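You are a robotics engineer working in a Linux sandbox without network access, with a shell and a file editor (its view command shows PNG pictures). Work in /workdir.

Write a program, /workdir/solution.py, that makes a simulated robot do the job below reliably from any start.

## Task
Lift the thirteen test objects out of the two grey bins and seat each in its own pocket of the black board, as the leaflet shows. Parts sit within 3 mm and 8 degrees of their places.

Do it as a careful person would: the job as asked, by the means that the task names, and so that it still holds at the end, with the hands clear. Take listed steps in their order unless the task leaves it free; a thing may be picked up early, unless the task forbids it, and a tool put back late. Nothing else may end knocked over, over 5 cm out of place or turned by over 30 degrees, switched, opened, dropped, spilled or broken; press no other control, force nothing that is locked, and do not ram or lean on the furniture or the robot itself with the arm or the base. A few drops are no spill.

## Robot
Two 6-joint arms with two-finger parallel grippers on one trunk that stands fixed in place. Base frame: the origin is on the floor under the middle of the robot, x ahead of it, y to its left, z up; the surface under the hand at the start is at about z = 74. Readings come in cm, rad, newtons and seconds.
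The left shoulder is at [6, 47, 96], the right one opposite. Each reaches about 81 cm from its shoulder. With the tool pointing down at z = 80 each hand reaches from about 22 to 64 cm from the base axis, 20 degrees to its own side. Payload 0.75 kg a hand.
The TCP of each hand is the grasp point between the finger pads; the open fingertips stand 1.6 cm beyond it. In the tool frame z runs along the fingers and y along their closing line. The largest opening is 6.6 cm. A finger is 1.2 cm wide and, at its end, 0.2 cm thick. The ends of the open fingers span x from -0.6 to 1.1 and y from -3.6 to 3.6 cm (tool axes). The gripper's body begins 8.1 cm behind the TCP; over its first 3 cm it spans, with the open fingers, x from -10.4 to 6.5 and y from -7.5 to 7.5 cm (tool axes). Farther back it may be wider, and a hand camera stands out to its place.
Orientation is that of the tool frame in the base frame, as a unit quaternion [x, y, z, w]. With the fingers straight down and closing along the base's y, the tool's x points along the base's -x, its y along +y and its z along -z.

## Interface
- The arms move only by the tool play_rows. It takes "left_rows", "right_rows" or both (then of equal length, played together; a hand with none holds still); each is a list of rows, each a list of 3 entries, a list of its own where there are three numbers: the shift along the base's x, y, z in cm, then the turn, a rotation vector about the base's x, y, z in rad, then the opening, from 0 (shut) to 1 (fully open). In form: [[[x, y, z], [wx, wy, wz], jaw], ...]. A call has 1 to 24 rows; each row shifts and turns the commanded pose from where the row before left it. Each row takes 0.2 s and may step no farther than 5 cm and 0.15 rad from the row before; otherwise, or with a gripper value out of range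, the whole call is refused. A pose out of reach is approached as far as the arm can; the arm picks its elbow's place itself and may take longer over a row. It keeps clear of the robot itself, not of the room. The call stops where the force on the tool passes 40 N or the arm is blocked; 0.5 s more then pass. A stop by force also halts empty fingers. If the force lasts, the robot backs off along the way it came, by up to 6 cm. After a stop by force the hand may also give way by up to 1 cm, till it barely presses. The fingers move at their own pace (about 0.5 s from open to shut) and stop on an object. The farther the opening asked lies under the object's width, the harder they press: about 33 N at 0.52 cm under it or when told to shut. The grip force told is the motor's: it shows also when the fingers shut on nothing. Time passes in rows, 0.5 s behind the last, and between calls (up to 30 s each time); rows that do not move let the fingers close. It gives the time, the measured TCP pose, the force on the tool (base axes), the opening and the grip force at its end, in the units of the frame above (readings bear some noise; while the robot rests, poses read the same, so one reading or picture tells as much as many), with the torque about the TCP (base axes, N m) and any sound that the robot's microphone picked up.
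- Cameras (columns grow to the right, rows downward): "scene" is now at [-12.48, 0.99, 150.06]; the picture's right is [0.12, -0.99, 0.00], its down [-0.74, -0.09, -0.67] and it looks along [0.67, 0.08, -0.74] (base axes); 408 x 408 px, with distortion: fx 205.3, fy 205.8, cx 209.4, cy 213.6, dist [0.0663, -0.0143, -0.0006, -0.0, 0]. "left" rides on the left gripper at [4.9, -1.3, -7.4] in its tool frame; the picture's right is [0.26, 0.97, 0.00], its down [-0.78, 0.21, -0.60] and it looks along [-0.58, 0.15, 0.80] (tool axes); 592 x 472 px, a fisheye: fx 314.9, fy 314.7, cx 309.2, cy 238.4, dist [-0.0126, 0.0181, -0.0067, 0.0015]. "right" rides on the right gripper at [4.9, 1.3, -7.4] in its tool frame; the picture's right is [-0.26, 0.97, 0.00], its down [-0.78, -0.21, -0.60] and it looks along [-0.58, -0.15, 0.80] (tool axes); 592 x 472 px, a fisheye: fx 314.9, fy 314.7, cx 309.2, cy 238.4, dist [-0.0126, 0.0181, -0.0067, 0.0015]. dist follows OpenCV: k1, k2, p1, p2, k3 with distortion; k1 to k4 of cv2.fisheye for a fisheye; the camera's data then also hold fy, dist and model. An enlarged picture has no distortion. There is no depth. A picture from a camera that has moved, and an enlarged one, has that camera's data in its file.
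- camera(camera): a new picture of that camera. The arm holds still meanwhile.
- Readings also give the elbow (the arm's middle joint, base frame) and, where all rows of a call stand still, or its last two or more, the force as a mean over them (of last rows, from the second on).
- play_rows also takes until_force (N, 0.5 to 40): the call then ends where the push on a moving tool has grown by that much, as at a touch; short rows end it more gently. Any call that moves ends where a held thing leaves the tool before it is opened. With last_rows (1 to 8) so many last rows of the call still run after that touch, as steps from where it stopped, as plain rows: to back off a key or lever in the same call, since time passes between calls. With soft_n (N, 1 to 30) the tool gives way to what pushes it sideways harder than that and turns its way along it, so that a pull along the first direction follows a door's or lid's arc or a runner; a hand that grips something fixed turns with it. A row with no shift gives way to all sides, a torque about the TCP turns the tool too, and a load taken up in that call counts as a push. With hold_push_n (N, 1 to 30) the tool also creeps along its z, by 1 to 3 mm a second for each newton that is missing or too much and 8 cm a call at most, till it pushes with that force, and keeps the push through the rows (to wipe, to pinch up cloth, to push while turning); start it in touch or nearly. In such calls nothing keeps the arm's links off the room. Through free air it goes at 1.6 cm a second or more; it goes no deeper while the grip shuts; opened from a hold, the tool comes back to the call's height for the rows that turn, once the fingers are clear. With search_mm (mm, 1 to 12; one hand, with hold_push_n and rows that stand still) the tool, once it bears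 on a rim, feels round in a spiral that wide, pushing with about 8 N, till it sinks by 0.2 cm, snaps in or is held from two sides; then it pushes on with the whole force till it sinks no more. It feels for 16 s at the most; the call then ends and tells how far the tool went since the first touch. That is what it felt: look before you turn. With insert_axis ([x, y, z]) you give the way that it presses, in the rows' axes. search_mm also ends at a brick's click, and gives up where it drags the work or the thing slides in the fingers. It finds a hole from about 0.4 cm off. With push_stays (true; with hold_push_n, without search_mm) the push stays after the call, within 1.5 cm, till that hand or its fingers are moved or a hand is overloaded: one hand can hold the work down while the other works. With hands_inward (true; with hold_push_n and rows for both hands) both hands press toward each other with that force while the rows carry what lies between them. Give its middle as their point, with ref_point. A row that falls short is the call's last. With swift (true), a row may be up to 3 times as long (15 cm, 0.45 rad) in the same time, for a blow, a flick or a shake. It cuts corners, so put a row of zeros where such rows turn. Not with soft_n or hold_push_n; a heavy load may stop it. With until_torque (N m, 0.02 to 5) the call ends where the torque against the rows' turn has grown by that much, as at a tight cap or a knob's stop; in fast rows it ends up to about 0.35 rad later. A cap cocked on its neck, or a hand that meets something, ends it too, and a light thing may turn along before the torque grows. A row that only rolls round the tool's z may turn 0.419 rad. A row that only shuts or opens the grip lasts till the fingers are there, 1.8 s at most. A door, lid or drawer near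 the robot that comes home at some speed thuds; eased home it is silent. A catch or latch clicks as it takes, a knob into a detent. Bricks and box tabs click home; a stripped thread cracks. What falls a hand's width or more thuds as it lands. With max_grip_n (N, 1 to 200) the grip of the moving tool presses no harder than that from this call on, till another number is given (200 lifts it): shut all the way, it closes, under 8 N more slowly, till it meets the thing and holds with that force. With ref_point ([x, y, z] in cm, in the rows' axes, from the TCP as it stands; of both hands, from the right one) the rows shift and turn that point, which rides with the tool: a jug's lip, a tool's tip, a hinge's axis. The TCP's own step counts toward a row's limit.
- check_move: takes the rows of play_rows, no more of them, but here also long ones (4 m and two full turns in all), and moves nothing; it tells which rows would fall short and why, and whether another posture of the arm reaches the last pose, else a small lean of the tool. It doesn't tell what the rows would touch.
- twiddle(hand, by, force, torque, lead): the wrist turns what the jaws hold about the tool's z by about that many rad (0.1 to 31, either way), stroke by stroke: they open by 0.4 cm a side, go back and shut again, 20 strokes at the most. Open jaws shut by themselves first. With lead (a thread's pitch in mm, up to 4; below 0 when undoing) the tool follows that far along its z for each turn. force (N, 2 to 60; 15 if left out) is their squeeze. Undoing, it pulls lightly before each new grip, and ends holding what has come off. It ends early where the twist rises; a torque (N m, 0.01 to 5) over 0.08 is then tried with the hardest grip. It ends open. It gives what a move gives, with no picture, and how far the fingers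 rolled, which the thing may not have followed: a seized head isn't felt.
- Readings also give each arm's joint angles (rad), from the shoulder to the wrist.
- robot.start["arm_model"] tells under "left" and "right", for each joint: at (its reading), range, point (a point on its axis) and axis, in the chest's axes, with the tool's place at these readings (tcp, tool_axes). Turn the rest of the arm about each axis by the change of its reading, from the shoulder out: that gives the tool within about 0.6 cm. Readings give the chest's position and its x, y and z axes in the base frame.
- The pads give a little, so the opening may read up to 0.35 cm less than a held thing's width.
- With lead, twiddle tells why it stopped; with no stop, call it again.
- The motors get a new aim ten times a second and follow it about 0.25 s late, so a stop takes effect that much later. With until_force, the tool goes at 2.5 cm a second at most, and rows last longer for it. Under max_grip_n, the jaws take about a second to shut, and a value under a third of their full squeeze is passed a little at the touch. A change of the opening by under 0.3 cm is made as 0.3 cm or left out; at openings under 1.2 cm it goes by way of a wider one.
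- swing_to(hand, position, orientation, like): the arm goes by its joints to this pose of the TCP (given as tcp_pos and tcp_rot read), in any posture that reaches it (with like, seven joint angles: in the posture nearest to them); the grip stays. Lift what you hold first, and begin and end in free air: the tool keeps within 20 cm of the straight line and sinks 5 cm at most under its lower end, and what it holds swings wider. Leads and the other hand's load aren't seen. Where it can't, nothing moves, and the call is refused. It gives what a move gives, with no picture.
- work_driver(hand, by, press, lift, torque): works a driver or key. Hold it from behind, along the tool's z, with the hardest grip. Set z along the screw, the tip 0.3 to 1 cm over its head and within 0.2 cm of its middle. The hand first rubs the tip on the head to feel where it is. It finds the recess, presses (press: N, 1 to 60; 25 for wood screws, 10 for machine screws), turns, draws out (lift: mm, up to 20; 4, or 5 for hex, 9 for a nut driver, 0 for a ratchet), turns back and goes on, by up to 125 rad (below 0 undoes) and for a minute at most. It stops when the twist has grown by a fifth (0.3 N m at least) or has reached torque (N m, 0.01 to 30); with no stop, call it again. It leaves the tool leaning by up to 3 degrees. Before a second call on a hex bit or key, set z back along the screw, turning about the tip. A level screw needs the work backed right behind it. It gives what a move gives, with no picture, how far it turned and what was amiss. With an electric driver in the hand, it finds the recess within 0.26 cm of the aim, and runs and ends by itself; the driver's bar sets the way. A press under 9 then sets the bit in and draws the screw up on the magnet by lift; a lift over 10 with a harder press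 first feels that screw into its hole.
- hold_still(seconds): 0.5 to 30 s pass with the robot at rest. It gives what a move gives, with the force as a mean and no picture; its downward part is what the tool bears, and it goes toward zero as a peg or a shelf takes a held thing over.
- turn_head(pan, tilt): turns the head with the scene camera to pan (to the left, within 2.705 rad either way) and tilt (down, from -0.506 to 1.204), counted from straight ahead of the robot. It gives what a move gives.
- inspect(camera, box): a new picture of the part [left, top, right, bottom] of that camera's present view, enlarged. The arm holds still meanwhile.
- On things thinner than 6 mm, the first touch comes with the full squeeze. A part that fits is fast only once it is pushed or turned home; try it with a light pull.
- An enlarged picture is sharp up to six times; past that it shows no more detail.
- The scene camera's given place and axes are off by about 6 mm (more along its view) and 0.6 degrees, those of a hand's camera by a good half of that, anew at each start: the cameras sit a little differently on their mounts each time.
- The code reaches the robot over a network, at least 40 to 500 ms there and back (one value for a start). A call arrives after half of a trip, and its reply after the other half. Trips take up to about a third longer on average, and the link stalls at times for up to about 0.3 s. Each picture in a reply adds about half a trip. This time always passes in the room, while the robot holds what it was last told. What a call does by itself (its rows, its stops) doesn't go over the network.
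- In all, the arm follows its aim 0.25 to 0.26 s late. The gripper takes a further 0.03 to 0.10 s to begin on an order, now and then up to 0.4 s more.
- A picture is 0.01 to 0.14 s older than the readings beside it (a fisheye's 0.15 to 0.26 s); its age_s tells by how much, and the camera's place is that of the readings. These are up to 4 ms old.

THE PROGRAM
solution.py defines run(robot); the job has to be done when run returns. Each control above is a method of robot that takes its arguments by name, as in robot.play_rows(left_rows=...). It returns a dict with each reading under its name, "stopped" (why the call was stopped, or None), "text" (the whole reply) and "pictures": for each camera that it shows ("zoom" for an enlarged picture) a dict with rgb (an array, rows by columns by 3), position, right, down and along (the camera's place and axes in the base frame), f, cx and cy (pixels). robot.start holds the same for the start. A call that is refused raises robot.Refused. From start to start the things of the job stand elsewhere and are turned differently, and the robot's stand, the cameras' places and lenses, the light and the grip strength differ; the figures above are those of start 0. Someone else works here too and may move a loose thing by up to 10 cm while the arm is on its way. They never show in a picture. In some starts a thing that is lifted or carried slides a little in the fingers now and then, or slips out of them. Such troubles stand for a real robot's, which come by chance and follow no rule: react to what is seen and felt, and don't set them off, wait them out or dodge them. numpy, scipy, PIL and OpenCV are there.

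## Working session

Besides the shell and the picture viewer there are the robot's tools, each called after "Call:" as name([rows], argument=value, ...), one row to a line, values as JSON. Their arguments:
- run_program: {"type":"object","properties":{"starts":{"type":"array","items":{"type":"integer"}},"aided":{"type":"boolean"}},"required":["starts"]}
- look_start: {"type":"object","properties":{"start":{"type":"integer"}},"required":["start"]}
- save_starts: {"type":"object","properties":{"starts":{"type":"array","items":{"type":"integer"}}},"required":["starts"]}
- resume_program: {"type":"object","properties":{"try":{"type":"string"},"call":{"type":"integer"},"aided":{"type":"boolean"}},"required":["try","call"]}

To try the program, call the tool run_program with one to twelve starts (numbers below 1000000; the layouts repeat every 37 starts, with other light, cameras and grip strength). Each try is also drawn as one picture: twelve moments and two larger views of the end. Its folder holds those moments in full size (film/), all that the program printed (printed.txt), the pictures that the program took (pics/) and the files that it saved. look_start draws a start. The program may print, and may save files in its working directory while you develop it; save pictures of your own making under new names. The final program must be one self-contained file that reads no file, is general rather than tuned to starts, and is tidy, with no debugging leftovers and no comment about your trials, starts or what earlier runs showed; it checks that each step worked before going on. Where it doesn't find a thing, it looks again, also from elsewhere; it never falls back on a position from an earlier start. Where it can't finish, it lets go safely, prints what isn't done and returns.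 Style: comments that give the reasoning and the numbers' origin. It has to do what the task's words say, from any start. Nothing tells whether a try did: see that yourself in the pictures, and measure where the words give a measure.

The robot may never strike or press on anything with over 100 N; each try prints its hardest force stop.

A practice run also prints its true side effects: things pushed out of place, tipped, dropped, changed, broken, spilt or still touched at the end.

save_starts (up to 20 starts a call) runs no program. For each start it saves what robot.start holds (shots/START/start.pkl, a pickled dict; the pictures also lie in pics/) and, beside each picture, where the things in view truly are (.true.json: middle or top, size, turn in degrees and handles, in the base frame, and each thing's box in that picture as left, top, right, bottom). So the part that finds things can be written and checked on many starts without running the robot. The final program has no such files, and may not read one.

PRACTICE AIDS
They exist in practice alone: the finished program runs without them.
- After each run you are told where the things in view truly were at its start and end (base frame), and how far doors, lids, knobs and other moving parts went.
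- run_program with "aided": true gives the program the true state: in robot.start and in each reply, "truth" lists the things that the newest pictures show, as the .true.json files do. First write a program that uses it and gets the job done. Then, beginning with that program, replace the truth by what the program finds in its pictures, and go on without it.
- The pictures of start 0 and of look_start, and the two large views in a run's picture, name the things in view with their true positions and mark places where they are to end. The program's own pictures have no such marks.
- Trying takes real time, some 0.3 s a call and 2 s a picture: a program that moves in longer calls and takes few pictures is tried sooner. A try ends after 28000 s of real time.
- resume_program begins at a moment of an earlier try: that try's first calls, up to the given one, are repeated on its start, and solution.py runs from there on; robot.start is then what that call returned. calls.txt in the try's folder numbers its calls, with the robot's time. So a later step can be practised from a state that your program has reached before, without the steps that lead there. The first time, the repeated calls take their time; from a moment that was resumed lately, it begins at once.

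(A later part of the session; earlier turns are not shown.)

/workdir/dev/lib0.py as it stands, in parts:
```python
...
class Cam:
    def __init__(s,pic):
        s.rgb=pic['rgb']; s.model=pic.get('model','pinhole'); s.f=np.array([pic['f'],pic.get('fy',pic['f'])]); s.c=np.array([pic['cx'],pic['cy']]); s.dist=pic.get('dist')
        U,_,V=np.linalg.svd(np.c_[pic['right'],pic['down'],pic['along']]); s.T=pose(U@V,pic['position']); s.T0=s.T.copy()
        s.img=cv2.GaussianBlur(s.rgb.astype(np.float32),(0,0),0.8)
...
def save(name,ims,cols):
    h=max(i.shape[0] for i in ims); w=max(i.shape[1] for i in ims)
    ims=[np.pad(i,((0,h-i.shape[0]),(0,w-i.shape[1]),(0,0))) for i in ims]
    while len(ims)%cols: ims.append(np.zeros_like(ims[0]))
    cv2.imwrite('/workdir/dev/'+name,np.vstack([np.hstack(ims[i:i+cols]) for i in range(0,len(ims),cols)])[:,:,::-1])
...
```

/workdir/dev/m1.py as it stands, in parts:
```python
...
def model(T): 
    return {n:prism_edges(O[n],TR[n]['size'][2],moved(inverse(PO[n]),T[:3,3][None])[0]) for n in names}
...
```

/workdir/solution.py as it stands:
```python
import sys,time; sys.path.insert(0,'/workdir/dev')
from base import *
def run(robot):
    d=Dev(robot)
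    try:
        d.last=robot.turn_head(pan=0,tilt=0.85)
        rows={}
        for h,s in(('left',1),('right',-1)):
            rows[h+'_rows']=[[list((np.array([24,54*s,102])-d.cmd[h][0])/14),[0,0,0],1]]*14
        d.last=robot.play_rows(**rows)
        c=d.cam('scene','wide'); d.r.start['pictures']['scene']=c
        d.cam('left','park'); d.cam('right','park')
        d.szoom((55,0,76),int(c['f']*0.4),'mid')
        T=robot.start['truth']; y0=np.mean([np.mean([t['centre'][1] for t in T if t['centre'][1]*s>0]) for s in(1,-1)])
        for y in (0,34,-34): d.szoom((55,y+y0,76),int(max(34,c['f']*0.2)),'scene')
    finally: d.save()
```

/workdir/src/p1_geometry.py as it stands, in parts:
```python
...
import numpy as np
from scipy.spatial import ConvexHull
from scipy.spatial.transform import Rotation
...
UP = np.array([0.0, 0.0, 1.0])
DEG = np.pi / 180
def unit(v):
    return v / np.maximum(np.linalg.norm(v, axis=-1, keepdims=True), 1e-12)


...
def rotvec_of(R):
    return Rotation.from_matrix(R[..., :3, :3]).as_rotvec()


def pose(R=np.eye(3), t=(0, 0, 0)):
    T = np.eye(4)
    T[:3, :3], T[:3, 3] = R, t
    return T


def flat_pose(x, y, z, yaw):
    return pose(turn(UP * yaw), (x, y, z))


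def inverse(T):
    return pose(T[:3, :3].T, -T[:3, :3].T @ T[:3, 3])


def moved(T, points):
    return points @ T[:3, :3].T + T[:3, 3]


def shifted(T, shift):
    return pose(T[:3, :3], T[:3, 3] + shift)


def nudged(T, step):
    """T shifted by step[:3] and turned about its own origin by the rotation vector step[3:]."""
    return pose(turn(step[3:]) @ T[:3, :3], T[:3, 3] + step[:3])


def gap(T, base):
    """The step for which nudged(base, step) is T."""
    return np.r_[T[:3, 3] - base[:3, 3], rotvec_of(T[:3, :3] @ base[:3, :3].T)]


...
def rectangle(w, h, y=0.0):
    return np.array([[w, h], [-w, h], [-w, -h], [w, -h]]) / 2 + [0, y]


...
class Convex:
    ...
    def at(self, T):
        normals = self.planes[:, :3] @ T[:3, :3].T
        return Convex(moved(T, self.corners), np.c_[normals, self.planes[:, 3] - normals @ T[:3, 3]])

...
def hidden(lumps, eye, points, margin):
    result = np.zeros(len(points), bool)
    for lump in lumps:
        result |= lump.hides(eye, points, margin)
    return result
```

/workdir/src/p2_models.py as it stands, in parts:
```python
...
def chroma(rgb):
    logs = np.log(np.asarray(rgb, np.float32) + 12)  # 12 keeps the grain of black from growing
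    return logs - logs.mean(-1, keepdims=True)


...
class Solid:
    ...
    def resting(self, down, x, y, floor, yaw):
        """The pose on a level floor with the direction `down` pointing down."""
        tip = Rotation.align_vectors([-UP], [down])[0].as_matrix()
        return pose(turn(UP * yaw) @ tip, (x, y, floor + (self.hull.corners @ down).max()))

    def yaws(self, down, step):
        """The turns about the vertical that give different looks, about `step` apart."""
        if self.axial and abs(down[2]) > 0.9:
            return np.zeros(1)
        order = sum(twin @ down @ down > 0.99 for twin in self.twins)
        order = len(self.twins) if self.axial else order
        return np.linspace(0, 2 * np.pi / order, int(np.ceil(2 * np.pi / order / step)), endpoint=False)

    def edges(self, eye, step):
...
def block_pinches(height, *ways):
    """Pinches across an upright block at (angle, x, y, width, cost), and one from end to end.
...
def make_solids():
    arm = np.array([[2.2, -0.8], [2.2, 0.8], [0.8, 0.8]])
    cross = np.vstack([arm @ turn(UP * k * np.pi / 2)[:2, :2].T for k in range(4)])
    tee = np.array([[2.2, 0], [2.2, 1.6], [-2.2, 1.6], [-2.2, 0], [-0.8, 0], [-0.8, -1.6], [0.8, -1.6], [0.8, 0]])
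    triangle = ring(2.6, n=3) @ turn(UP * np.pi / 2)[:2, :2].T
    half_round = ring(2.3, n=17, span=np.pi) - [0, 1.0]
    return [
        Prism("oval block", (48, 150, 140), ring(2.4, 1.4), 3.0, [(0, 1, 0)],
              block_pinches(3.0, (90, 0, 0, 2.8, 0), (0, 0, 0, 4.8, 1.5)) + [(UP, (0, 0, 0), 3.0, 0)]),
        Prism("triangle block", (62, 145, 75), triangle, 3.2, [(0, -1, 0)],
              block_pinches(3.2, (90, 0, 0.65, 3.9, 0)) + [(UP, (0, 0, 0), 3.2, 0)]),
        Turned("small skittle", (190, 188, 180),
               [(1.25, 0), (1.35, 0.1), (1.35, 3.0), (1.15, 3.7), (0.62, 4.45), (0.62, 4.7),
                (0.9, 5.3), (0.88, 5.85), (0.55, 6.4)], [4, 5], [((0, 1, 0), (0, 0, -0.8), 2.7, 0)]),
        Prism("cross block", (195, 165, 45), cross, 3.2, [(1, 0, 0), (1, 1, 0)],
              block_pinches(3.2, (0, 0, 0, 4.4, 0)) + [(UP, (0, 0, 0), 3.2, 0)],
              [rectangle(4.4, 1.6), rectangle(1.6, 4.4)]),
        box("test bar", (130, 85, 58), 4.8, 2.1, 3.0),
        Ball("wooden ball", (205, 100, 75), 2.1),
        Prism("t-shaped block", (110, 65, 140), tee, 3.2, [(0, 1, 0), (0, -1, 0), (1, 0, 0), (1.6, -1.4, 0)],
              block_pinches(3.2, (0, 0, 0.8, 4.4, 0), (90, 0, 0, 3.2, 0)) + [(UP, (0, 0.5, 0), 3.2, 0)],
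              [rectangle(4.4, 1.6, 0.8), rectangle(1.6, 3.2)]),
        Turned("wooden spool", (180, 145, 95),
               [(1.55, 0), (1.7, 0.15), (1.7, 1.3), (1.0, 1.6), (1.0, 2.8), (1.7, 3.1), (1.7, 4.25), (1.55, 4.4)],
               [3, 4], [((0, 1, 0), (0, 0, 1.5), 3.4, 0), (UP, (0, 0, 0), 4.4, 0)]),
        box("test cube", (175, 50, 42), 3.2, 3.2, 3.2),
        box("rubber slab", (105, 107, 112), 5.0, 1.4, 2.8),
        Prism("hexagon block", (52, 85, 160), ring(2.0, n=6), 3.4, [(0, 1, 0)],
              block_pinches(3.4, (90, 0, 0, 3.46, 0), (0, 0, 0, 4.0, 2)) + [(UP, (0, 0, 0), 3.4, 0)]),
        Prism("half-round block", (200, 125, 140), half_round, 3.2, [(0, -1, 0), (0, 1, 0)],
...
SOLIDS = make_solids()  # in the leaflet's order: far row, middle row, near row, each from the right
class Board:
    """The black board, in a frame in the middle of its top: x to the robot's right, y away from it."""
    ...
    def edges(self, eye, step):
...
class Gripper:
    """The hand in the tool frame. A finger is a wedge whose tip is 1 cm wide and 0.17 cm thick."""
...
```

```bash
cd /workdir/dev; python -c "
from lib0 import *
ims=[]
for s in (1,2,3):
    L=pickle.load(open(f'/workdir/runs/007_start{s}/log.pkl','rb'))
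    for t,r in L:
        if t in('wide','mid','scene'):
            ims.append(list(r['pictures'].values())[0]['rgb'])
save('a.png',ims,5)
print(L[0][1]['truth'][:3]); print(L[1][1].keys())
"
```

```text
[{'name': 'cross block', 'centre': [49.4, -16.3, 76.0], 'size': [4.4, 4.4, 3.2], 'yaw': 73.0, 'tilt': 0, 'foot_top_z': [74.4, 77.6]}, {'name': 'small skittle', 'centre': [62.6, 41.3, 77.6], 'size': [2.7, 2.7, 6.4], 'yaw': 174.0, 'tilt': 0, 'foot_top_z': [74.4, 80.8]}, {'name': 'triangle block', 'centre': [51.9, -24.9, 76.0], 'size': [4.5, 3.9, 3.2], 'yaw': -80.0, 'tilt': 0, 'foot_top_z': [74.4, 77.6]}]
dict_keys(['stopped', 'text', 'taken', 'truth', 'pictures', 'state', 'cam'])
```

View /workdir/dev/a.png

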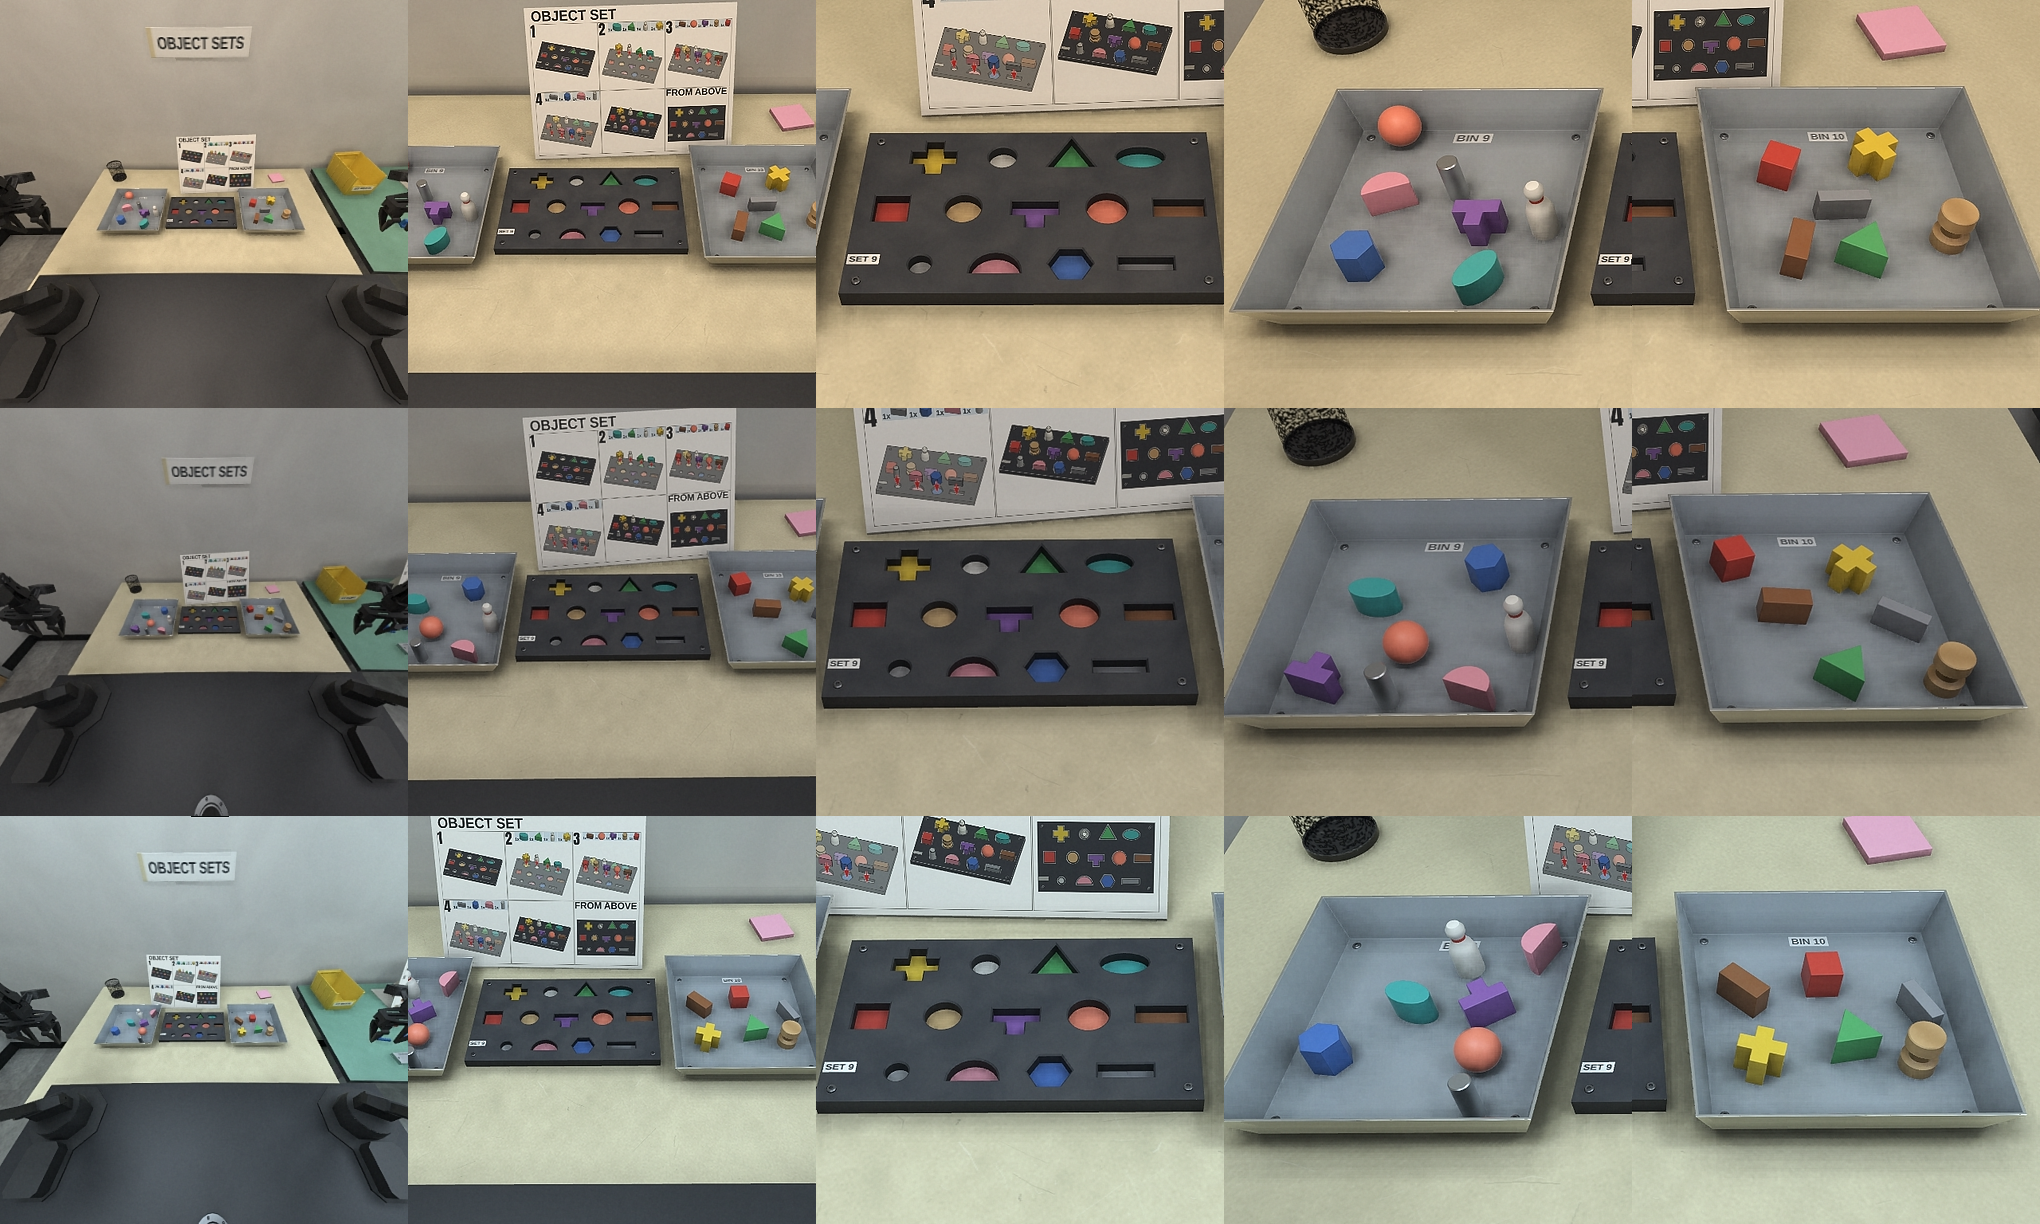

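```bash
cd /workdir; cat > src/p3_vision.py <<'EOF'
# ----------------------------------------------------------------------------------------------
# Vision. There is no depth, so poses come from laying the models' edges on the pictures' edges.
# ----------------------------------------------------------------------------------------------

FIXED = np.full(6, 1e-4)


def spread(shift, angle):
    """Standard deviations of a pose, from one or three in cm and one or three in degrees."""
    return np.maximum(np.r_[np.broadcast_to(shift, 3), np.broadcast_to(angle, 3) * DEG], 1e-4)


class Body:
    """A model, or a camera, at an uncertain pose. A fit moves T, held toward `expected`."""

    def __init__(self, model, T, sigma=FIXED):
        self.model, self.T, self.expected = model, T, T
        self.prior = self.covariance = np.diag(sigma ** 2) if sigma.ndim == 1 else sigma
        self.support = self.shown = 0.0  # shares of its edge samples: found of those in view, in view of all

    @property
    def lumps(self):
        return [lump.at(self.T) for lump in self.model.lumps]


class View:
    """One picture with its lens."""

    BINS = 12  # directions that edges are sorted into for coarse searches

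    def __init__(self, picture):
        self.rgb = np.asarray(picture["rgb"])
        self.size = np.array(self.rgb.shape[1::-1])
        self.f = np.array([picture["f"], picture.get("fy", picture["f"])])
        self.centre = np.array([picture["cx"], picture["cy"]]) - 0.5  # given for pixel corners
        self.fisheye = picture["dist"] if picture.get("model") == "fisheye" else None
        u, _, v = np.linalg.svd(np.c_[picture["right"], picture["down"], picture["along"]])
        self.given = pose(u @ v, picture["position"])
        self.smooth = cv2.GaussianBlur(self.rgb.astype(np.float32), (0, 0), 0.8)
        self.small = cv2.pyrDown(self.smooth)
        logs = np.log(self.small + 12)
        self.slopes = [cv2.Sobel(logs, -1, dx, 1 - dx, scale=1 / 4) for dx in (1, 0)]
        self.maps = {}

    def pixels(self, camera, points):
        local = (points - camera[:3, 3]) @ camera[:3, :3]
        if self.fisheye is None:
            scale = 1 / np.maximum(local[..., 2], 1e-3)
        else:
            off_axis = np.hypot(local[..., 0], local[..., 1]) + 1e-9
            angle = np.minimum(np.arctan2(off_axis, local[..., 2]), 1.5)
            scale = angle * np.polyval([*self.fisheye[::-1], 1], angle ** 2) / off_axis
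        return local[..., :2] * scale[..., None] * self.f + self.centre

    def contains(self, uv, border=4):
        return ((uv >= border) & (uv < self.size - 1 - border)).all(-1)

    def colours(self, uv):
        u, v = np.moveaxis(np.clip(uv / 2 + 0.5, 0, self.size // 2 - 1).astype(int), -1, 0)
        return self.small[v, u]

    def edge_map(self, key):
        """For each direction, how clearly an edge with this key lies within 2 px, at half size."""
        if tuple(key) not in self.maps:
            gx, gy = (-slope @ (key if key.any() else LIGHTER).astype(np.float32) for slope in self.slopes)
            size = np.hypot(gx, gy) + 1e-6
            strength = size ** 2 / (size ** 2 + (0.1 if key.any() else 0.06) ** 2)
            layers = []
            for angle in np.arange(self.BINS) * 2 * np.pi / self.BINS:
                agree = (gx * float(np.cos(angle)) + gy * float(np.sin(angle))) / size
                agree = np.maximum(agree, 0) ** 2 if key.any() else agree ** 2
                layers.append(cv2.dilate(strength * (agree * agree) ** 2, np.ones((3, 3))))
            self.maps[tuple(key)] = cv2.blur(np.dstack(layers), (2, 2), anchor=(0, 0))
        return self.maps[tuple(key)]


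class Marks:
    """The edge samples of some bodies that a view should show."""

    def __init__(self, view, camera, bodies, blockers=(), spacing=4):
        self.view, self.camera, eye = view, camera, camera[:3, 3]
        lumps = [body.lumps if len(bodies) > 1 else [] for body in bodies]
        parts, self.totals = [np.zeros((0, 10))], np.ones(len(bodies))
        for i, body in enumerate(bodies):
            local_eye = moved(inverse(body.T), eye)
            rows = body.model.edges(local_eye, np.clip(spacing * np.linalg.norm(local_eye) / view.f[0], 0.1, 0.7))
            self.totals[i] = max(len(rows), 1)
            rows = np.c_[moved(body.T, rows[:, :3]), rows[:, 3:6] @ body.T[:3, :3].T, rows[:, 6:], np.full(len(rows), i)]
            rows = rows[view.contains(view.pixels(camera, rows[:, :3]))]
            if len(rows):
                others = [lump for k, group in enumerate(lumps) if k != i for lump in group]
                parts.append(rows[~hidden([*others, *blockers], eye, rows[:, :3], 0.12)])
        rows = np.vstack(parts)
        self.points, self.keys, self.owner = rows[:, :3], rows[:, 6:9], rows[:, 9].astype(int)
        self.uv = view.pixels(camera, self.points)
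        tangent = unit(view.pixels(camera, self.points + 0.01 * rows[:, 3:6]) - self.uv)
        self.normal = np.c_[tangent[:, 1], -tangent[:, 0]]
        outward = unit(np.cross(rows[:, 3:6], self.points - eye))
        self.gain = ((view.pixels(camera, self.points + 0.01 * outward) - self.uv) * self.normal).sum(1) / 0.01
        self.gradient = outward * self.gain[:, None]  # px across the edge for each cm that the point moves

    def sweep(self, uv):
        """Mean edge strength under the samples, for many trial placings uv[trial, sample]."""
        view, total = self.view, np.zeros(len(uv))
        direction = np.rint(np.arctan2(self.normal[:, 1], self.normal[:, 0]) / (2 * np.pi) * view.BINS).astype(int)
        u, v = np.moveaxis(np.clip(uv / 2, 0, view.size // 2 - 1).astype(np.int32), -1, 0)
        keys, group = np.unique(self.keys, axis=0, return_inverse=True)
        for k, key in enumerate(keys):
            own = group == k
            total += view.edge_map(key)[v[:, own], u[:, own], direction[own] % view.BINS].sum(1)
        return total / max(len(direction), 1)

    def seek(self, window):
        """The offset across each sample of the likeliest edge within its window, and that edge's strength."""
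        steps = np.arange(-int(window.max()) - 3, int(window.max()) + 4.0)
        line = self.uv[:, None] + self.normal[:, None] * steps[:, None]
        aside = self.normal[:, None, ::-1] * [1, -1]
        profile = sum(cv2.remap(self.view.smooth, (line + k * aside).astype(np.float32), None, cv2.INTER_LINEAR,
                                borderMode=cv2.BORDER_REPLICATE) for k in (-1.2, 0, 1.2)) / 3
        # The edge's place is taken from the plain values, because logarithms pull it to the dark side.
        slope = np.linalg.norm(profile[:, 2:] - profile[:, :-2], axis=2)
        logs = np.log(profile + 12)
        change = logs[:, :-4] - logs[:, 4:]
        size = np.where(self.keys.any(1)[:, None], (change * self.keys[:, None]).sum(2), np.linalg.norm(change, axis=2))
        before, middle, after = slope[:, :-2], slope[:, 1:-1], slope[:, 2:]
        peak = (middle > before) & (middle >= after) & (size > 0.06)  # 0.06 is about three times the grain
        strength = np.where(peak, size / (np.abs(size) + 0.15), 0)
        offset = steps[2:-2] + np.clip(0.5 * (before - after) / np.minimum(before - 2 * middle + after, -1e-6), -0.5, 0.5)
        share = np.abs(offset) / window[:, None]
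        likely = strength * np.exp(-1.5 * share ** 2) * (share < 1)
        best = np.arange(len(likely)), likely.argmax(1)
        return offset[best], strength[best] * (likely[best] > 0)


def fit(views, camera, bodies, blockers=(), looseness=1.0, rounds=5):
    """Moves the camera and the bodies till their edges lie on the views' (robust Gauss-Newton).

    Edges are first sought as far off as `looseness` times the poses' spreads allow, then ever nearer.
    Blockers are lumps in the camera's frame."""
    every = [*bodies, camera]
    prior = block_diag(*[body.prior for body in every])
    stiffness = information = np.linalg.inv(prior)
    found, seen, total = np.zeros((3, len(bodies)))
    for narrowing in np.r_[2.5 * looseness * 0.5 ** np.arange(rounds - 1), 0]:
        lumps, rows = [lump.at(camera.T) for lump in blockers], []
        for view in views:
            marks = Marks(view, camera.T, bodies, lumps)
            total = marks.totals
            if len(marks.uv) < 3:
                continue
            J = np.zeros((len(marks.uv), len(every), 6))
            arms = marks.points - np.array([body.T[:3, 3] for body in bodies])[marks.owner]
            J[np.arange(len(J)), marks.owner] = np.c_[marks.gradient, np.cross(arms, marks.gradient)]
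            J[:, -1] = -np.c_[marks.gradient, np.cross(marks.points - camera.T[:3, 3], marks.gradient)]
            J = J.reshape(len(J), -1)
            noise = np.hypot(0.4, 0.02 * marks.gain)  # 0.4 px in the picture, 0.2 mm in the models
            window = np.minimum(np.hypot(narrowing * np.sqrt(((J @ prior) * J).sum(1)), 4 * noise), 24)
            rows.append((J, noise, window, marks.owner, *marks.seek(window)))
        if not rows:
            break
        J, noise, window, owner, offset, strength = (np.concatenate(column) for column in zip(*rows))
        seen = np.bincount(owner, minlength=len(bodies))
        # Neighbouring samples share their errors: a body counts as 40 independent ones at most.
        weight = strength / noise ** 2 * np.minimum(1, 40 / seen[owner])
        pull = stiffness @ np.concatenate([gap(body.expected, body.T) for body in every])
        step = np.zeros(len(prior))
        for _ in range(4):
            robust = weight / (1 + ((offset - J @ step) / (0.4 * window)) ** 2) ** 2
            information = stiffness + J.T @ (J * robust[:, None])
            step = np.linalg.solve(information, pull + J.T @ (robust * offset))
        for body, own in zip(every, step.reshape(-1, 6)):
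            body.T = nudged(body.T, own)
        fits = np.minimum(2 * strength, 1) * np.exp(-0.5 * ((offset - J @ step) / (1.5 * noise)) ** 4)
        found = np.bincount(owner, fits, len(bodies))
    covariance = np.linalg.inv(information)
    for i, body in enumerate(every):
        body.covariance = covariance[6 * i:6 * i + 6, 6 * i:6 * i + 6]
    for body, hits, count, full in zip(bodies, found, seen, total):
        body.support, body.shown = hits / max(count, 1), count / full
    return found.sum() / max(seen.sum(), 1)


def grid(*spans):
    """All combinations of steps within +- reach, for each (reach, step)."""
    return np.array(list(itertools.product(*[np.arange(-int(reach / step), int(reach / step) + 1) * step
                                             for reach, step in spans])))


def aim_camera(view, camera, bodies, blockers, reach):
    """Turns the camera, by up to `reach` rad, to where the bodies' edges match best."""
    marks = Marks(view, camera.T, bodies, [lump.at(camera.T) for lump in blockers], spacing=9)
    rates = np.array([view.pixels(nudged(camera.T, np.r_[0, 0, 0, 0.01 * axis]), marks.points) - marks.uv
                      for axis in camera.T[:3, :3].T]) / 0.01
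    trials = grid((reach, 3.5 / view.f[0]), (reach, 3.5 / view.f[0]), (0.7 * reach, 1.2 * DEG))
    scores = np.concatenate([marks.sweep(marks.uv + np.tensordot(batch, rates, 1))
                             for batch in np.array_split(trials, 1 + len(trials) // 2000)])
    scores *= 1 - 0.1 * (trials ** 2).sum(1) / reach ** 2
    camera.T = nudged(camera.T, np.r_[0, 0, 0, camera.T[:3, :3] @ trials[scores.argmax()]])


def best_shift(view, camera, model, T, shifts, blockers=(), spacing=5):
    """The score and pose of the best of some small shifts of a model."""
    marks = Marks(view, camera, [Body(model, T)], blockers, spacing)
    if len(marks.uv) < 0.3 * marks.totals[0]:
        return 0.0, T
    rates = np.array([view.pixels(camera, marks.points + 0.01 * axis) - marks.uv for axis in np.eye(3)]) / 0.01
    scores = marks.sweep(marks.uv + np.tensordot(shifts, rates, 1))
    return scores.max(), shifted(T, shifts[scores.argmax()])


def distinct(candidates, count, apart):
    """The best few of (score, pose) that differ by `apart` cm, counting 1 cm for each 20 degrees."""
    kept = []
    for _, T in sorted(candidates, key=lambda c: -c[0]):
        if all(np.linalg.norm(gap(T, other) * [1, 1, 1, 3, 3, 3]) > apart for other in kept):
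            kept.append(T)
        if len(kept) == count:
            break
    return kept


def find_board(view, camera, board):
    """Sweeps the table for the board's pattern of pockets, then fits it."""
    shifts = np.c_[(flat := grid((5, 0.5), (5, 0.5))), np.zeros(len(flat))]
    candidates = [best_shift(view, camera.T, board, flat_pose(x, y, board.TOP_Z, yaw * DEG), shifts, spacing=3)
                  for x in (45, 55, 65) for y in (-20, -10, 0, 10, 20) for yaw in range(-102, -77, 3)]
    bodies = [Body(board, T, spread((0.5, 0.5, 0.5), (0.5, 0.5, 2))) for T in distinct(candidates, 3, 2)]
    for body in bodies:
        fit([view], Body(None, camera.T), [body])
    return max(bodies, key=lambda body: body.support)


def colour_match(solid, chromas):
    """1 for the solid's own colour, falling off quickly with hue and slowly with saturation."""
    if not solid.coloured:
        return np.exp(-0.5 * (np.linalg.norm(chromas - solid.chroma, axis=-1) / 0.16) ** 4)
    along = chromas @ solid.key
    hue = np.arctan2(np.linalg.norm(chromas - along[..., None] * solid.key, axis=-1), along)
    saturation = np.log(np.maximum(along, 1e-3) / np.linalg.norm(solid.chroma))
    return np.exp(-0.5 * (hue / (16 * DEG)) ** 2 - 0.5 * (saturation / 0.4) ** 2)


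def own_colour(view, camera, body, white, blockers):
    """How well the pixels inside the body's outline have its colour."""
    points = np.vstack([moved(body.T, lump.centre + 0.6 * (lump.corners - lump.centre)) for lump in body.model.lumps])
    points = points[view.contains(view.pixels(camera, points)) & ~hidden(blockers, camera[:3, 3], points, 0)]
    if len(points) < 2:
        return 0.5
    return np.median(colour_match(body.model, chroma(view.colours(view.pixels(camera, points))) - white))


def find_part(solid, view, camera, white, spots, downs, blockers):
    """Candidates for a solid that rests at one of the spots (x, y, floor), refined, the best first."""
    middles = spots + UP * min(solid.height / 2, 1.4)
    uv = view.pixels(camera, middles)
    spots = spots[view.contains(uv) & (colour_match(solid, chroma(view.colours(uv)) - white) > 0.15)]
    if not len(spots):
        return []
    # Within a cell the line of sight changes by 2 degrees either way, so one outline serves all of it.
    cell = 0.07 * np.linalg.norm(spots.mean(0) - camera[:3, 3])
    _, group = np.unique(np.c_[np.floor(spots[:, :2] / cell), spots[:, 2]], axis=0, return_inverse=True)
    candidates = []
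    for own in (spots[group == k] for k in range(group.max() + 1)):
        middle = own.mean(0)
        for down in downs:
            candidates += [best_shift(view, camera, solid, solid.resting(down, *middle, yaw), own - middle)
                           for yaw in solid.yaws(down, 12 * DEG)]
    bodies = [Body(solid, T, spread((0.25, 0.25, 0.03), (0.5, 0.5, 6)))
              for T in distinct([c for c in candidates if c[0] > 0.2], 4 + 2 * len(downs), 0.9)]
    in_camera = [lump.at(inverse(camera)) for lump in blockers]
    for body in bodies:
        fit([view], Body(None, camera), [body], in_camera, rounds=4)
        body.score = body.support * min(1, 0.4 + body.shown) * (0.4 + 0.6 * own_colour(view, camera, body, white, blockers))
    return sorted(bodies, key=lambda body: -body.score)
EOF
sed -i 's/^from scipy.spatial import ConvexHull/from scipy.linalg import block_diag\nfrom scipy.spatial import ConvexHull/' src/p1_geometry.py
cat > build.sh <<'EOF'
#!/bin/bash
# build.sh -> dev/sol.py (library); build.sh final -> solution.py ; build.sh dev -> solution.py with logging
cd /workdir
python - "$1" <<'PY'
import glob,sys
text="\n\n\n".join(open(f).read().strip("\n") for f in sorted(glob.glob('src/p[0-9]_*.py')))+"\n"
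open('dev/sol.py','w').write(text)
if sys.argv[1]=='final': open('solution.py','w').write(text)
if sys.argv[1]=='dev': open('solution.py','w').write(text+"\n\n"+open('dev/hooks.py').read())
PY
EOF
chmod +x build.sh; ./build.sh
cat > dev/vl.py <<'EOF'
import pickle,time,sys
from sol import *
np.set_printoptions(linewidth=200,suppress=True,precision=3)
def load(run): return pickle.load(open(f'/workdir/runs/{run}/log.pkl','rb'))
def vw(r): return View(list(r['pictures'].values())[0])
def overlay(view,cam,bodies,blockers=(),scale=2,gamma=0.7,spacing=4):
    im=cv2.resize((255*(view.rgb/255.)**gamma).astype(np.uint8),None,fx=scale,fy=scale,interpolation=cv2.INTER_CUBIC)
    m=Marks(view,cam,bodies,[l.at(cam) for l in blockers],spacing)
    if len(m.uv)<3: return im
    noise=np.hypot(0.4,0.02*m.gain); off,st=m.seek(4*noise); good=(st>0)&(np.abs(off)<2*noise)
    for (u,v),g in zip((m.uv+0.5)*scale,good):
        u,v=int(u),int(v); im[max(v-1,0):v+1,max(u-1,0):u+1]=(0,255,0) if g else (255,0,0)
    return im
def save(name,ims,cols):
    h=max(i.shape[0] for i in ims); w=max(i.shape[1] for i in ims)
    ims=[np.pad(i,((0,h-i.shape[0]),(0,w-i.shape[1]),(0,0))) for i in ims]
    while len(ims)%cols: ims.append(np.zeros_like(ims[0]))
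    cv2.imwrite('/workdir/dev/'+name,np.vstack([np.hstack(ims[i:i+cols]) for i in range(0,len(ims),cols)])[:,:,::-1])
BY={s.name:s for s in SOLIDS}
def truth_pose(t):
    s=BY[t['name']]; T=flat_pose(*t['centre'],t['yaw']*DEG); c=(s.outline.max(0)+s.outline.min(0))/2
    return T@pose(t=(-c[0],-c[1],0))
EOF
cat > dev/v1.py <<'EOF'
from vl import *
ims=[]; out={}
for s in (1,2,3,6,7):
    L=load(f'007_start{s}'); V={}
    for t,r in L:
        if t in('mid','scene'): V.setdefault(t,[]).append(vw(r))
    cam=Body(None,V['mid'][0].given,spread(0.8,0.6)); t0=time.time()
    b=find_board(V['mid'][0],cam,Board()); t1=time.time()
    print(s,'board',b.T[:3,3],np.degrees(rotvec_of(b.T)),round(b.support,2),round(b.shown,2),round(t1-t0,2))
    yaw=np.arctan2(b.T[1,0],b.T[0,0])
    # level the board, move the camera instead
    flat=flat_pose(*b.T[:2,3],Board.TOP_Z,yaw); cam.T=flat@inverse(b.T)@cam.T
    b=Body(b.model,flat,spread((1,1,0),(0,0,1)))
    fit(V['scene'],cam,[b],looseness=0.2)
    bins=[Body(Bin(),b.T@pose(t=(sg*Bin.OFFSET,0,Bin.FLOOR_Z-Board.TOP_Z)),spread((.5,.5,0),(0,0,1))) for sg in(-1,1)]
    fit(V['scene'],cam,[b]+bins,looseness=0.4)
    print('  ',b.T[:3,3],np.degrees(rotvec_of(b.T)),round(b.support,2),'cam',gap(cam.T,cam.expected)*[1,1,1,57,57,57],np.sqrt(np.diag(cam.covariance))*[1,1,1,57,57,57])
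    for k in bins: print('   bin',(inverse(b.T)@k.T)[:3,3],np.degrees(rotvec_of(inverse(b.T)@k.T)),round(k.support,2),round(k.shown,2))
    out[s]=(cam,b,bins)
    if s in(1,2): ims+=[overlay(v,cam.T,[b]+bins,scale=1.6) for v in V['scene']]
save('a.png',ims,3); pickle.dump({s:(c.T,b.T,[k.T for k in bins]) for s,(c,b,bins) in out.items()},open('sc.pkl','wb'))
EOF
cd dev; python v1.py
```

```text
1 board [54.503  3.885 76.058] [ -0.252  -0.051 -90.006] 0.86 1.0 2.21
   [54.583  4.141 75.8  ] [ -0.      0.    -90.193] 0.89 cam [ 0.062 -0.248 -0.628  0.393 -0.125 -0.025] [0.315 0.441 0.117 0.044 0.075 0.31 ]
   bin [-33.524  -0.01   -1.4  ] [ 0.    -0.    -0.035] 0.82 1.2
   bin [33.526 -0.024 -1.4  ] [ 0.    -0.     0.009] 0.74 0.95
2 board [55.295  0.049 76.252] [ -0.102  -0.101 -89.462] 0.86 1.0 2.22
   [55.263  0.222 75.8  ] [ -0.      0.    -89.564] 0.89 cam [ 0.11  -0.115 -0.857  0.228 -0.097 -0.02 ] [0.315 0.443 0.12  0.047 0.075 0.309]
   bin [-33.516  -0.014  -1.4  ] [ 0.     0.    -0.057] 0.72 1.01
   bin [33.532 -0.027 -1.4  ] [ 0.    -0.    -0.009] 0.78 1.21
3 board [55.567  9.111 76.525] [  0.147  -0.401 -89.662] 0.82 1.0 2.19
   [55.214  9.45  75.8  ] [ -0.      0.    -90.008] 0.9 cam [ 0.335 -0.317 -1.049  0.56   0.209 -0.027] [0.318 0.442 0.118 0.045 0.075 0.309]
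   bin [-33.521  -0.006  -1.4  ] [ 0.     0.    -0.033] 0.65 1.02
   bin [33.513 -0.011 -1.4  ] [ 0.   -0.   -0.02] 0.79 1.1
6 board [56.098 -5.112 76.338] [  0.41   -0.465 -89.761] 0.87 1.0 2.58
   [55.555 -5.093 75.8  ] [ -0.      0.    -89.733] 0.89 cam [ 0.504 -0.015  0.068  0.007  0.679 -0.001] [0.316 0.445 0.13  0.054 0.08  0.309]
   bin [-33.509  -0.042  -1.4  ] [ 0.     0.    -0.012] 0.7 1.19
   bin [33.51  -0.031 -1.4  ] [ 0.     0.    -0.009] 0.6 1.21
7 board [55.771 10.06  76.176] [  0.168  -0.012 -90.286] 0.86 1.0 2.12
   [55.572  9.991 75.8  ] [ -0.      0.    -90.264] 0.89 cam [ 0.273  0.068 -0.2   -0.107  0.259  0.009] [0.319 0.443 0.126 0.048 0.079 0.309]
   bin [-33.517  -0.008  -1.4  ] [ 0.     0.    -0.034] 0.66 0.98
   bin [33.505 -0.013 -1.4  ] [ 0.     0.    -0.017] 0.71 1.18
```

View /workdir/dev/a.png

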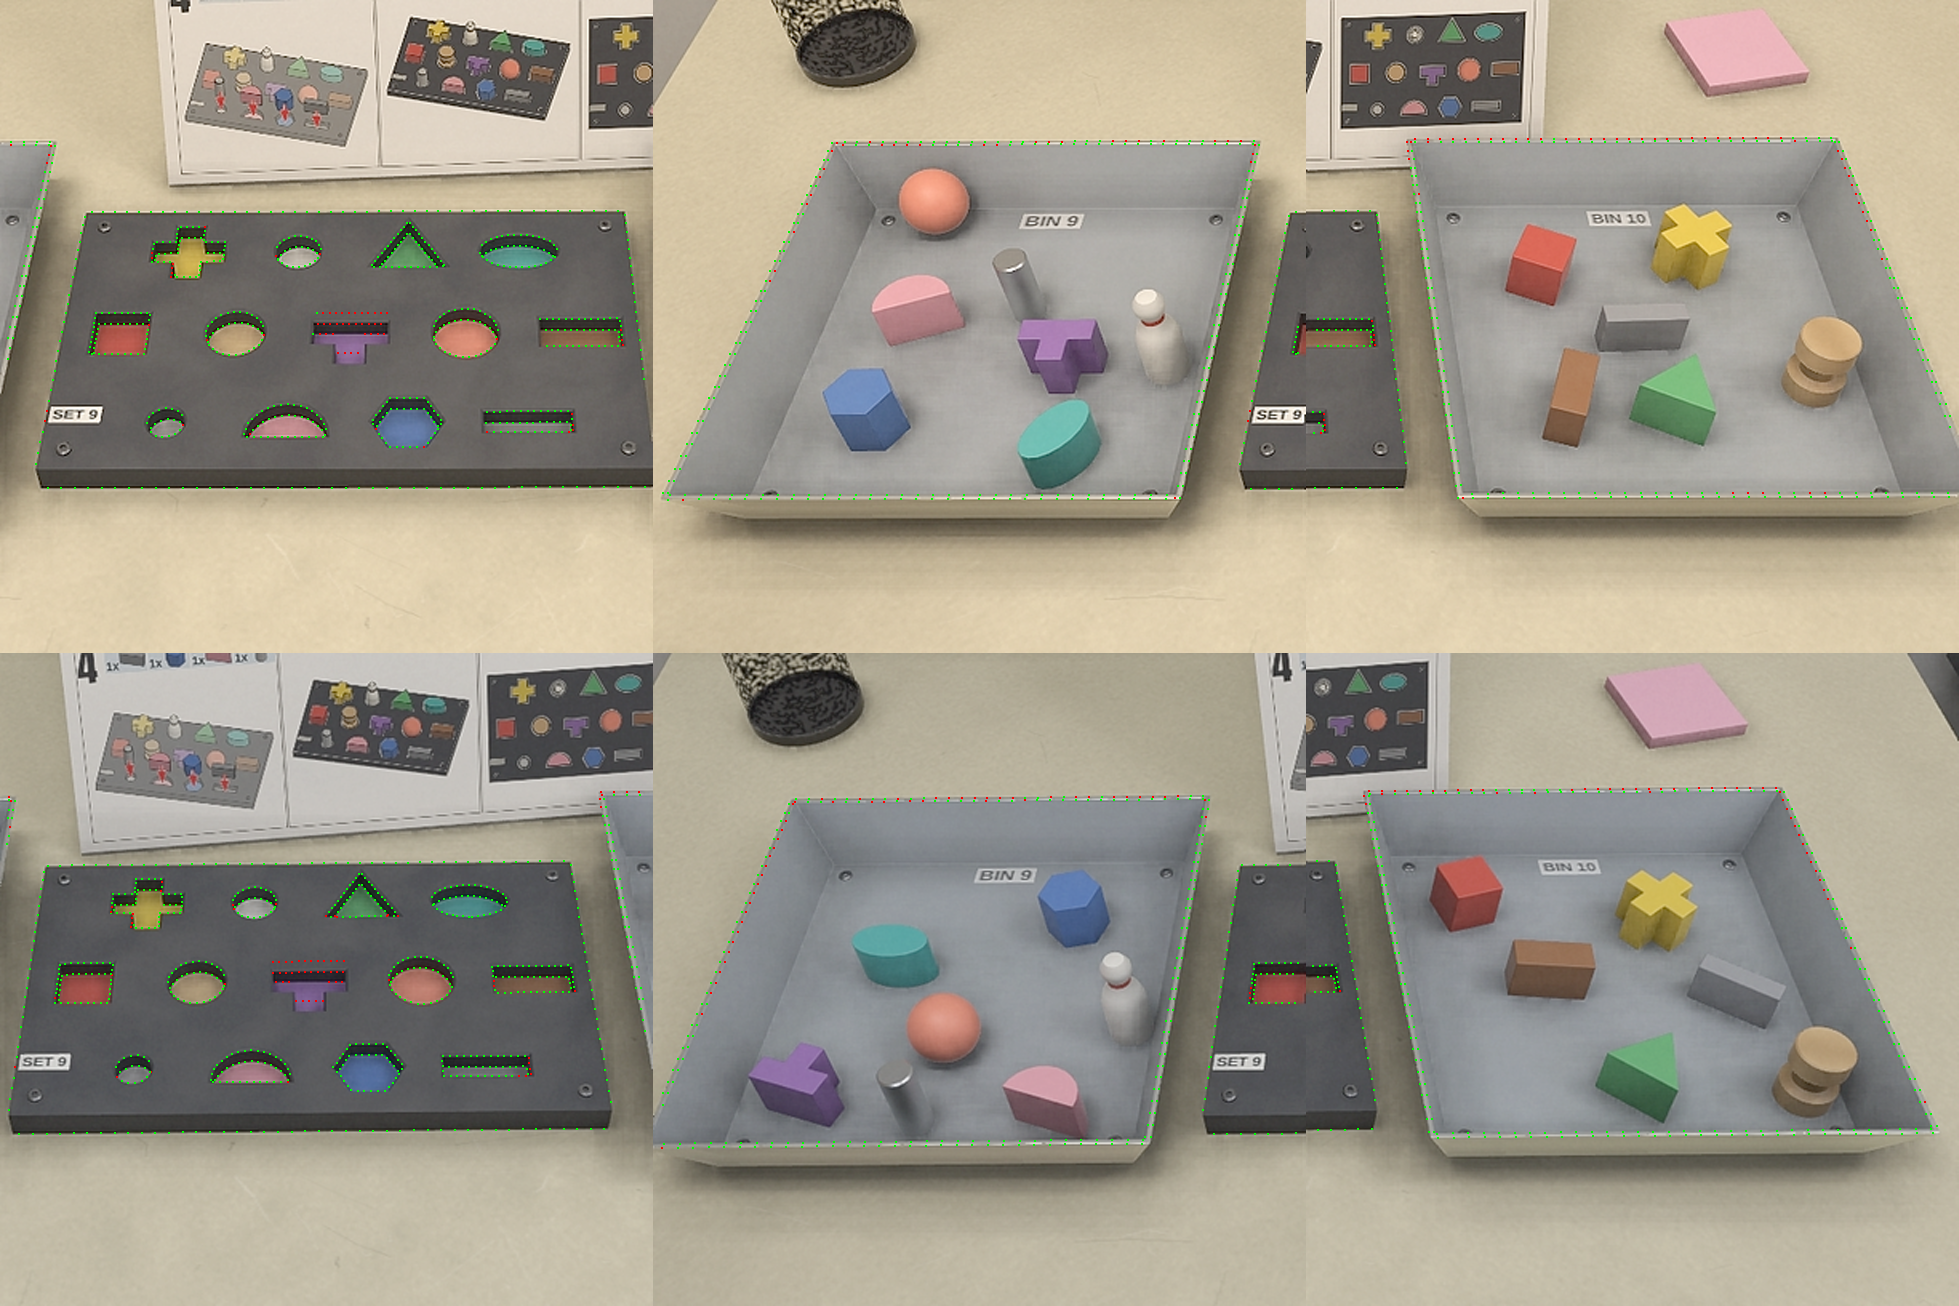

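```bash
cd /workdir; python - <<'EOF'
import re
p='src/p2_models.py'; s=open(p).read()
s=s.replace("tee = np.array([[2.2, 0], [2.2, 1.6], [-2.2, 1.6], [-2.2, 0], [-0.8, 0], [-0.8, -1.6], [0.8, -1.6], [0.8, 0]])",
"tee = np.array([[2.2, -0.8], [2.2, 0.8], [-2.2, 0.8], [-2.2, -0.8],\n                    [-0.8, -0.8], [-0.8, -2.4], [0.8, -2.4], [0.8, -0.8]])")
s=s.replace("block_pinches(3.2, (0, 0, 0.8, 4.4, 0), (90, 0, 0, 3.2, 0)) + [(UP, (0, 0.5, 0), 3.2, 0)]","block_pinches(3.2, (0, 0, 0, 4.4, 0), (90, 0, -0.8, 3.2, 0)) + [(UP, (0, -0.3, 0), 3.2, 0)]")
s=s.replace("[rectangle(4.4, 1.6, 0.8), rectangle(1.6, 3.2)]","[rectangle(4.4, 1.6), rectangle(1.6, 3.2, -0.8)]")
open(p,'w').write(s)
EOF
./build.sh; cd dev; cat > v2.py <<'EOF'
from vl import *
# per-pocket offsets from hand-camera board views of start 0
L=load('004_start0'); B=flat_pose(55.04,5.05,75.8,-90*DEG); board=Board()
acc={s:[] for s in SOLIDS}; ims=[]
for t,r in L:
    if t in('board',):
        v=vw(r); cam=Body(None,v.given,spread(0.7,3)); b=Body(board,B); t0=time.time()
        g=Gripper(1 if r['cam']=='left' else -1); st=r['state']; h=r['cam']
        tool=pose(Rotation.from_quat(st[h+'_tcp_rot']).as_matrix(),st[h+'_tcp_pos']); bl=[l.at(inverse(v.given)@tool) for l in g.lumps]
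        aim_camera(v,cam,[b],bl,8*DEG); t1=time.time(); e1=gap(cam.T,v.given)*[1,1,1,57,57,57]
        sup=fit([v],cam,[b],bl,looseness=0.3)
        print(h,round(sup,2),e1,gap(cam.T,v.given)*[1,1,1,57,57,57],round(t1-t0,2),round(time.time()-t1,2))
        ims.append(overlay(v,cam.T,[b],bl,scale=1.6))
        for s in SOLIDS:
            one=Board(); one.filled=set(SOLIDS)-{s}; e=one.edges
            one.edges=lambda eye,step,e=e,s=s:(lambda R:R[np.linalg.norm(R[:,:2]-one.places[s],axis=1)<3.2])(e(eye,step))
            k=Body(one,B,spread((.3,.3,0),0)); fit([v],Body(None,cam.T),[k],bl)
            if k.shown>.7: acc[s].append([*(inverse(B)@k.T)[:2,3],k.support])
for s in SOLIDS: print(s.name,len(acc[s]),np.median(acc[s],0))
save('a.png',ims[:4],2)
EOF
python v2.py
```

```text
right 0.89 [ 0.     0.     0.    -1.379 -1.1    1.729] [ 0.059  0.139  0.27  -1.446 -0.236  1.078] 0.25 0.09
right 0.87 [ 0.     0.     0.    -0.84  -0.608  0.592] [-0.018  0.092  0.247 -1.486 -0.455  0.705] 0.21 0.09
right 0.89 [ 0.     0.     0.    -0.535 -0.497  1.137] [ 0.01   0.185  0.251 -1.52  -0.27   0.862] 0.17 0.09
right 0.93 [ 0.     0.     0.    -0.803 -0.434  0.997] [ 0.     0.208  0.21  -1.632 -0.287  0.636] 0.18 0.09
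right 0.91 [ 0.     0.     0.    -0.945 -0.363  1.097] [-0.086  0.128  0.231 -1.349 -0.297  1.065] 0.25 0.11
right 0.91 [ 0.     0.     0.    -1.018 -1.162  1.023] [ 0.157  0.166  0.242 -1.643 -0.589  0.477] 0.17 0.09
right 0.92 [ 0.     0.     0.    -0.618 -0.488  1.268] [ 0.     0.129  0.321 -1.23  -0.182  1.238] 0.2 0.09
right 0.88 [ 0.     0.     0.    -1.212 -0.345  0.489] [-0.019  0.159  0.194 -1.655 -0.659  0.452] 0.17 0.08
left 0.82 [ 0.     0.     0.     0.166 -1.641 -0.557] [-0.227 -0.064  0.008  0.188 -1.997 -0.228] 0.19 0.09
left 0.8 [ 0.     0.     0.     0.191 -1.672 -0.446] [-0.192 -0.023  0.098  0.238 -1.776 -0.297] 0.19 0.1
left 0.82 [ 0.     0.     0.     0.138 -1.664 -0.803] [-0.188 -0.107  0.123  0.23  -1.734 -0.302] 0.18 0.08
left 0.84 [ 0.     0.     0.     0.22  -1.264 -0.424] [-0.172 -0.044  0.052  0.207 -1.733 -0.004] 0.15 0.07
left 0.85 [ 0.     0.     0.    -0.437 -0.848 -1.047] [-0.332 -0.171  0.053 -0.195 -1.813 -1.164] 0.16 0.08
left 0.76 [ 0.     0.     0.     0.912 -1.163 -0.213] [-0.107 -0.032  0.085  0.71  -1.514  0.279] 0.14 0.07
left 0.79 [ 0.     0.     0.    -0.5   -1.833  0.046] [-0.208 -0.193 -0.119  0.116 -2.243  0.157] 0.14 0.06
oval block 12 [0.021 0.001 0.943]
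triangle block 11 [0.016 0.005 0.886]
small skittle 13 [-0.003  0.01   0.874]
cross block 9 [0.002 0.016 0.802]
test bar 10 [ 0.003 -0.002  0.863]
wooden ball 12 [ 0.007 -0.005  0.9  ]
t-shaped block 12 [ 0.    -0.003  0.9  ]
wooden spool 8 [ 0.002 -0.004  0.858]
test cube 6 [-0.012 -0.004  0.95 ]
rubber slab 11 [0.002 0.012 0.808]
hexagon block 10 [-0.001  0.001  0.803]
half-round block 9 [ 0.002 -0.009  0.866]
steel cylinder 6 [-0.005 -0.021  0.863]
```

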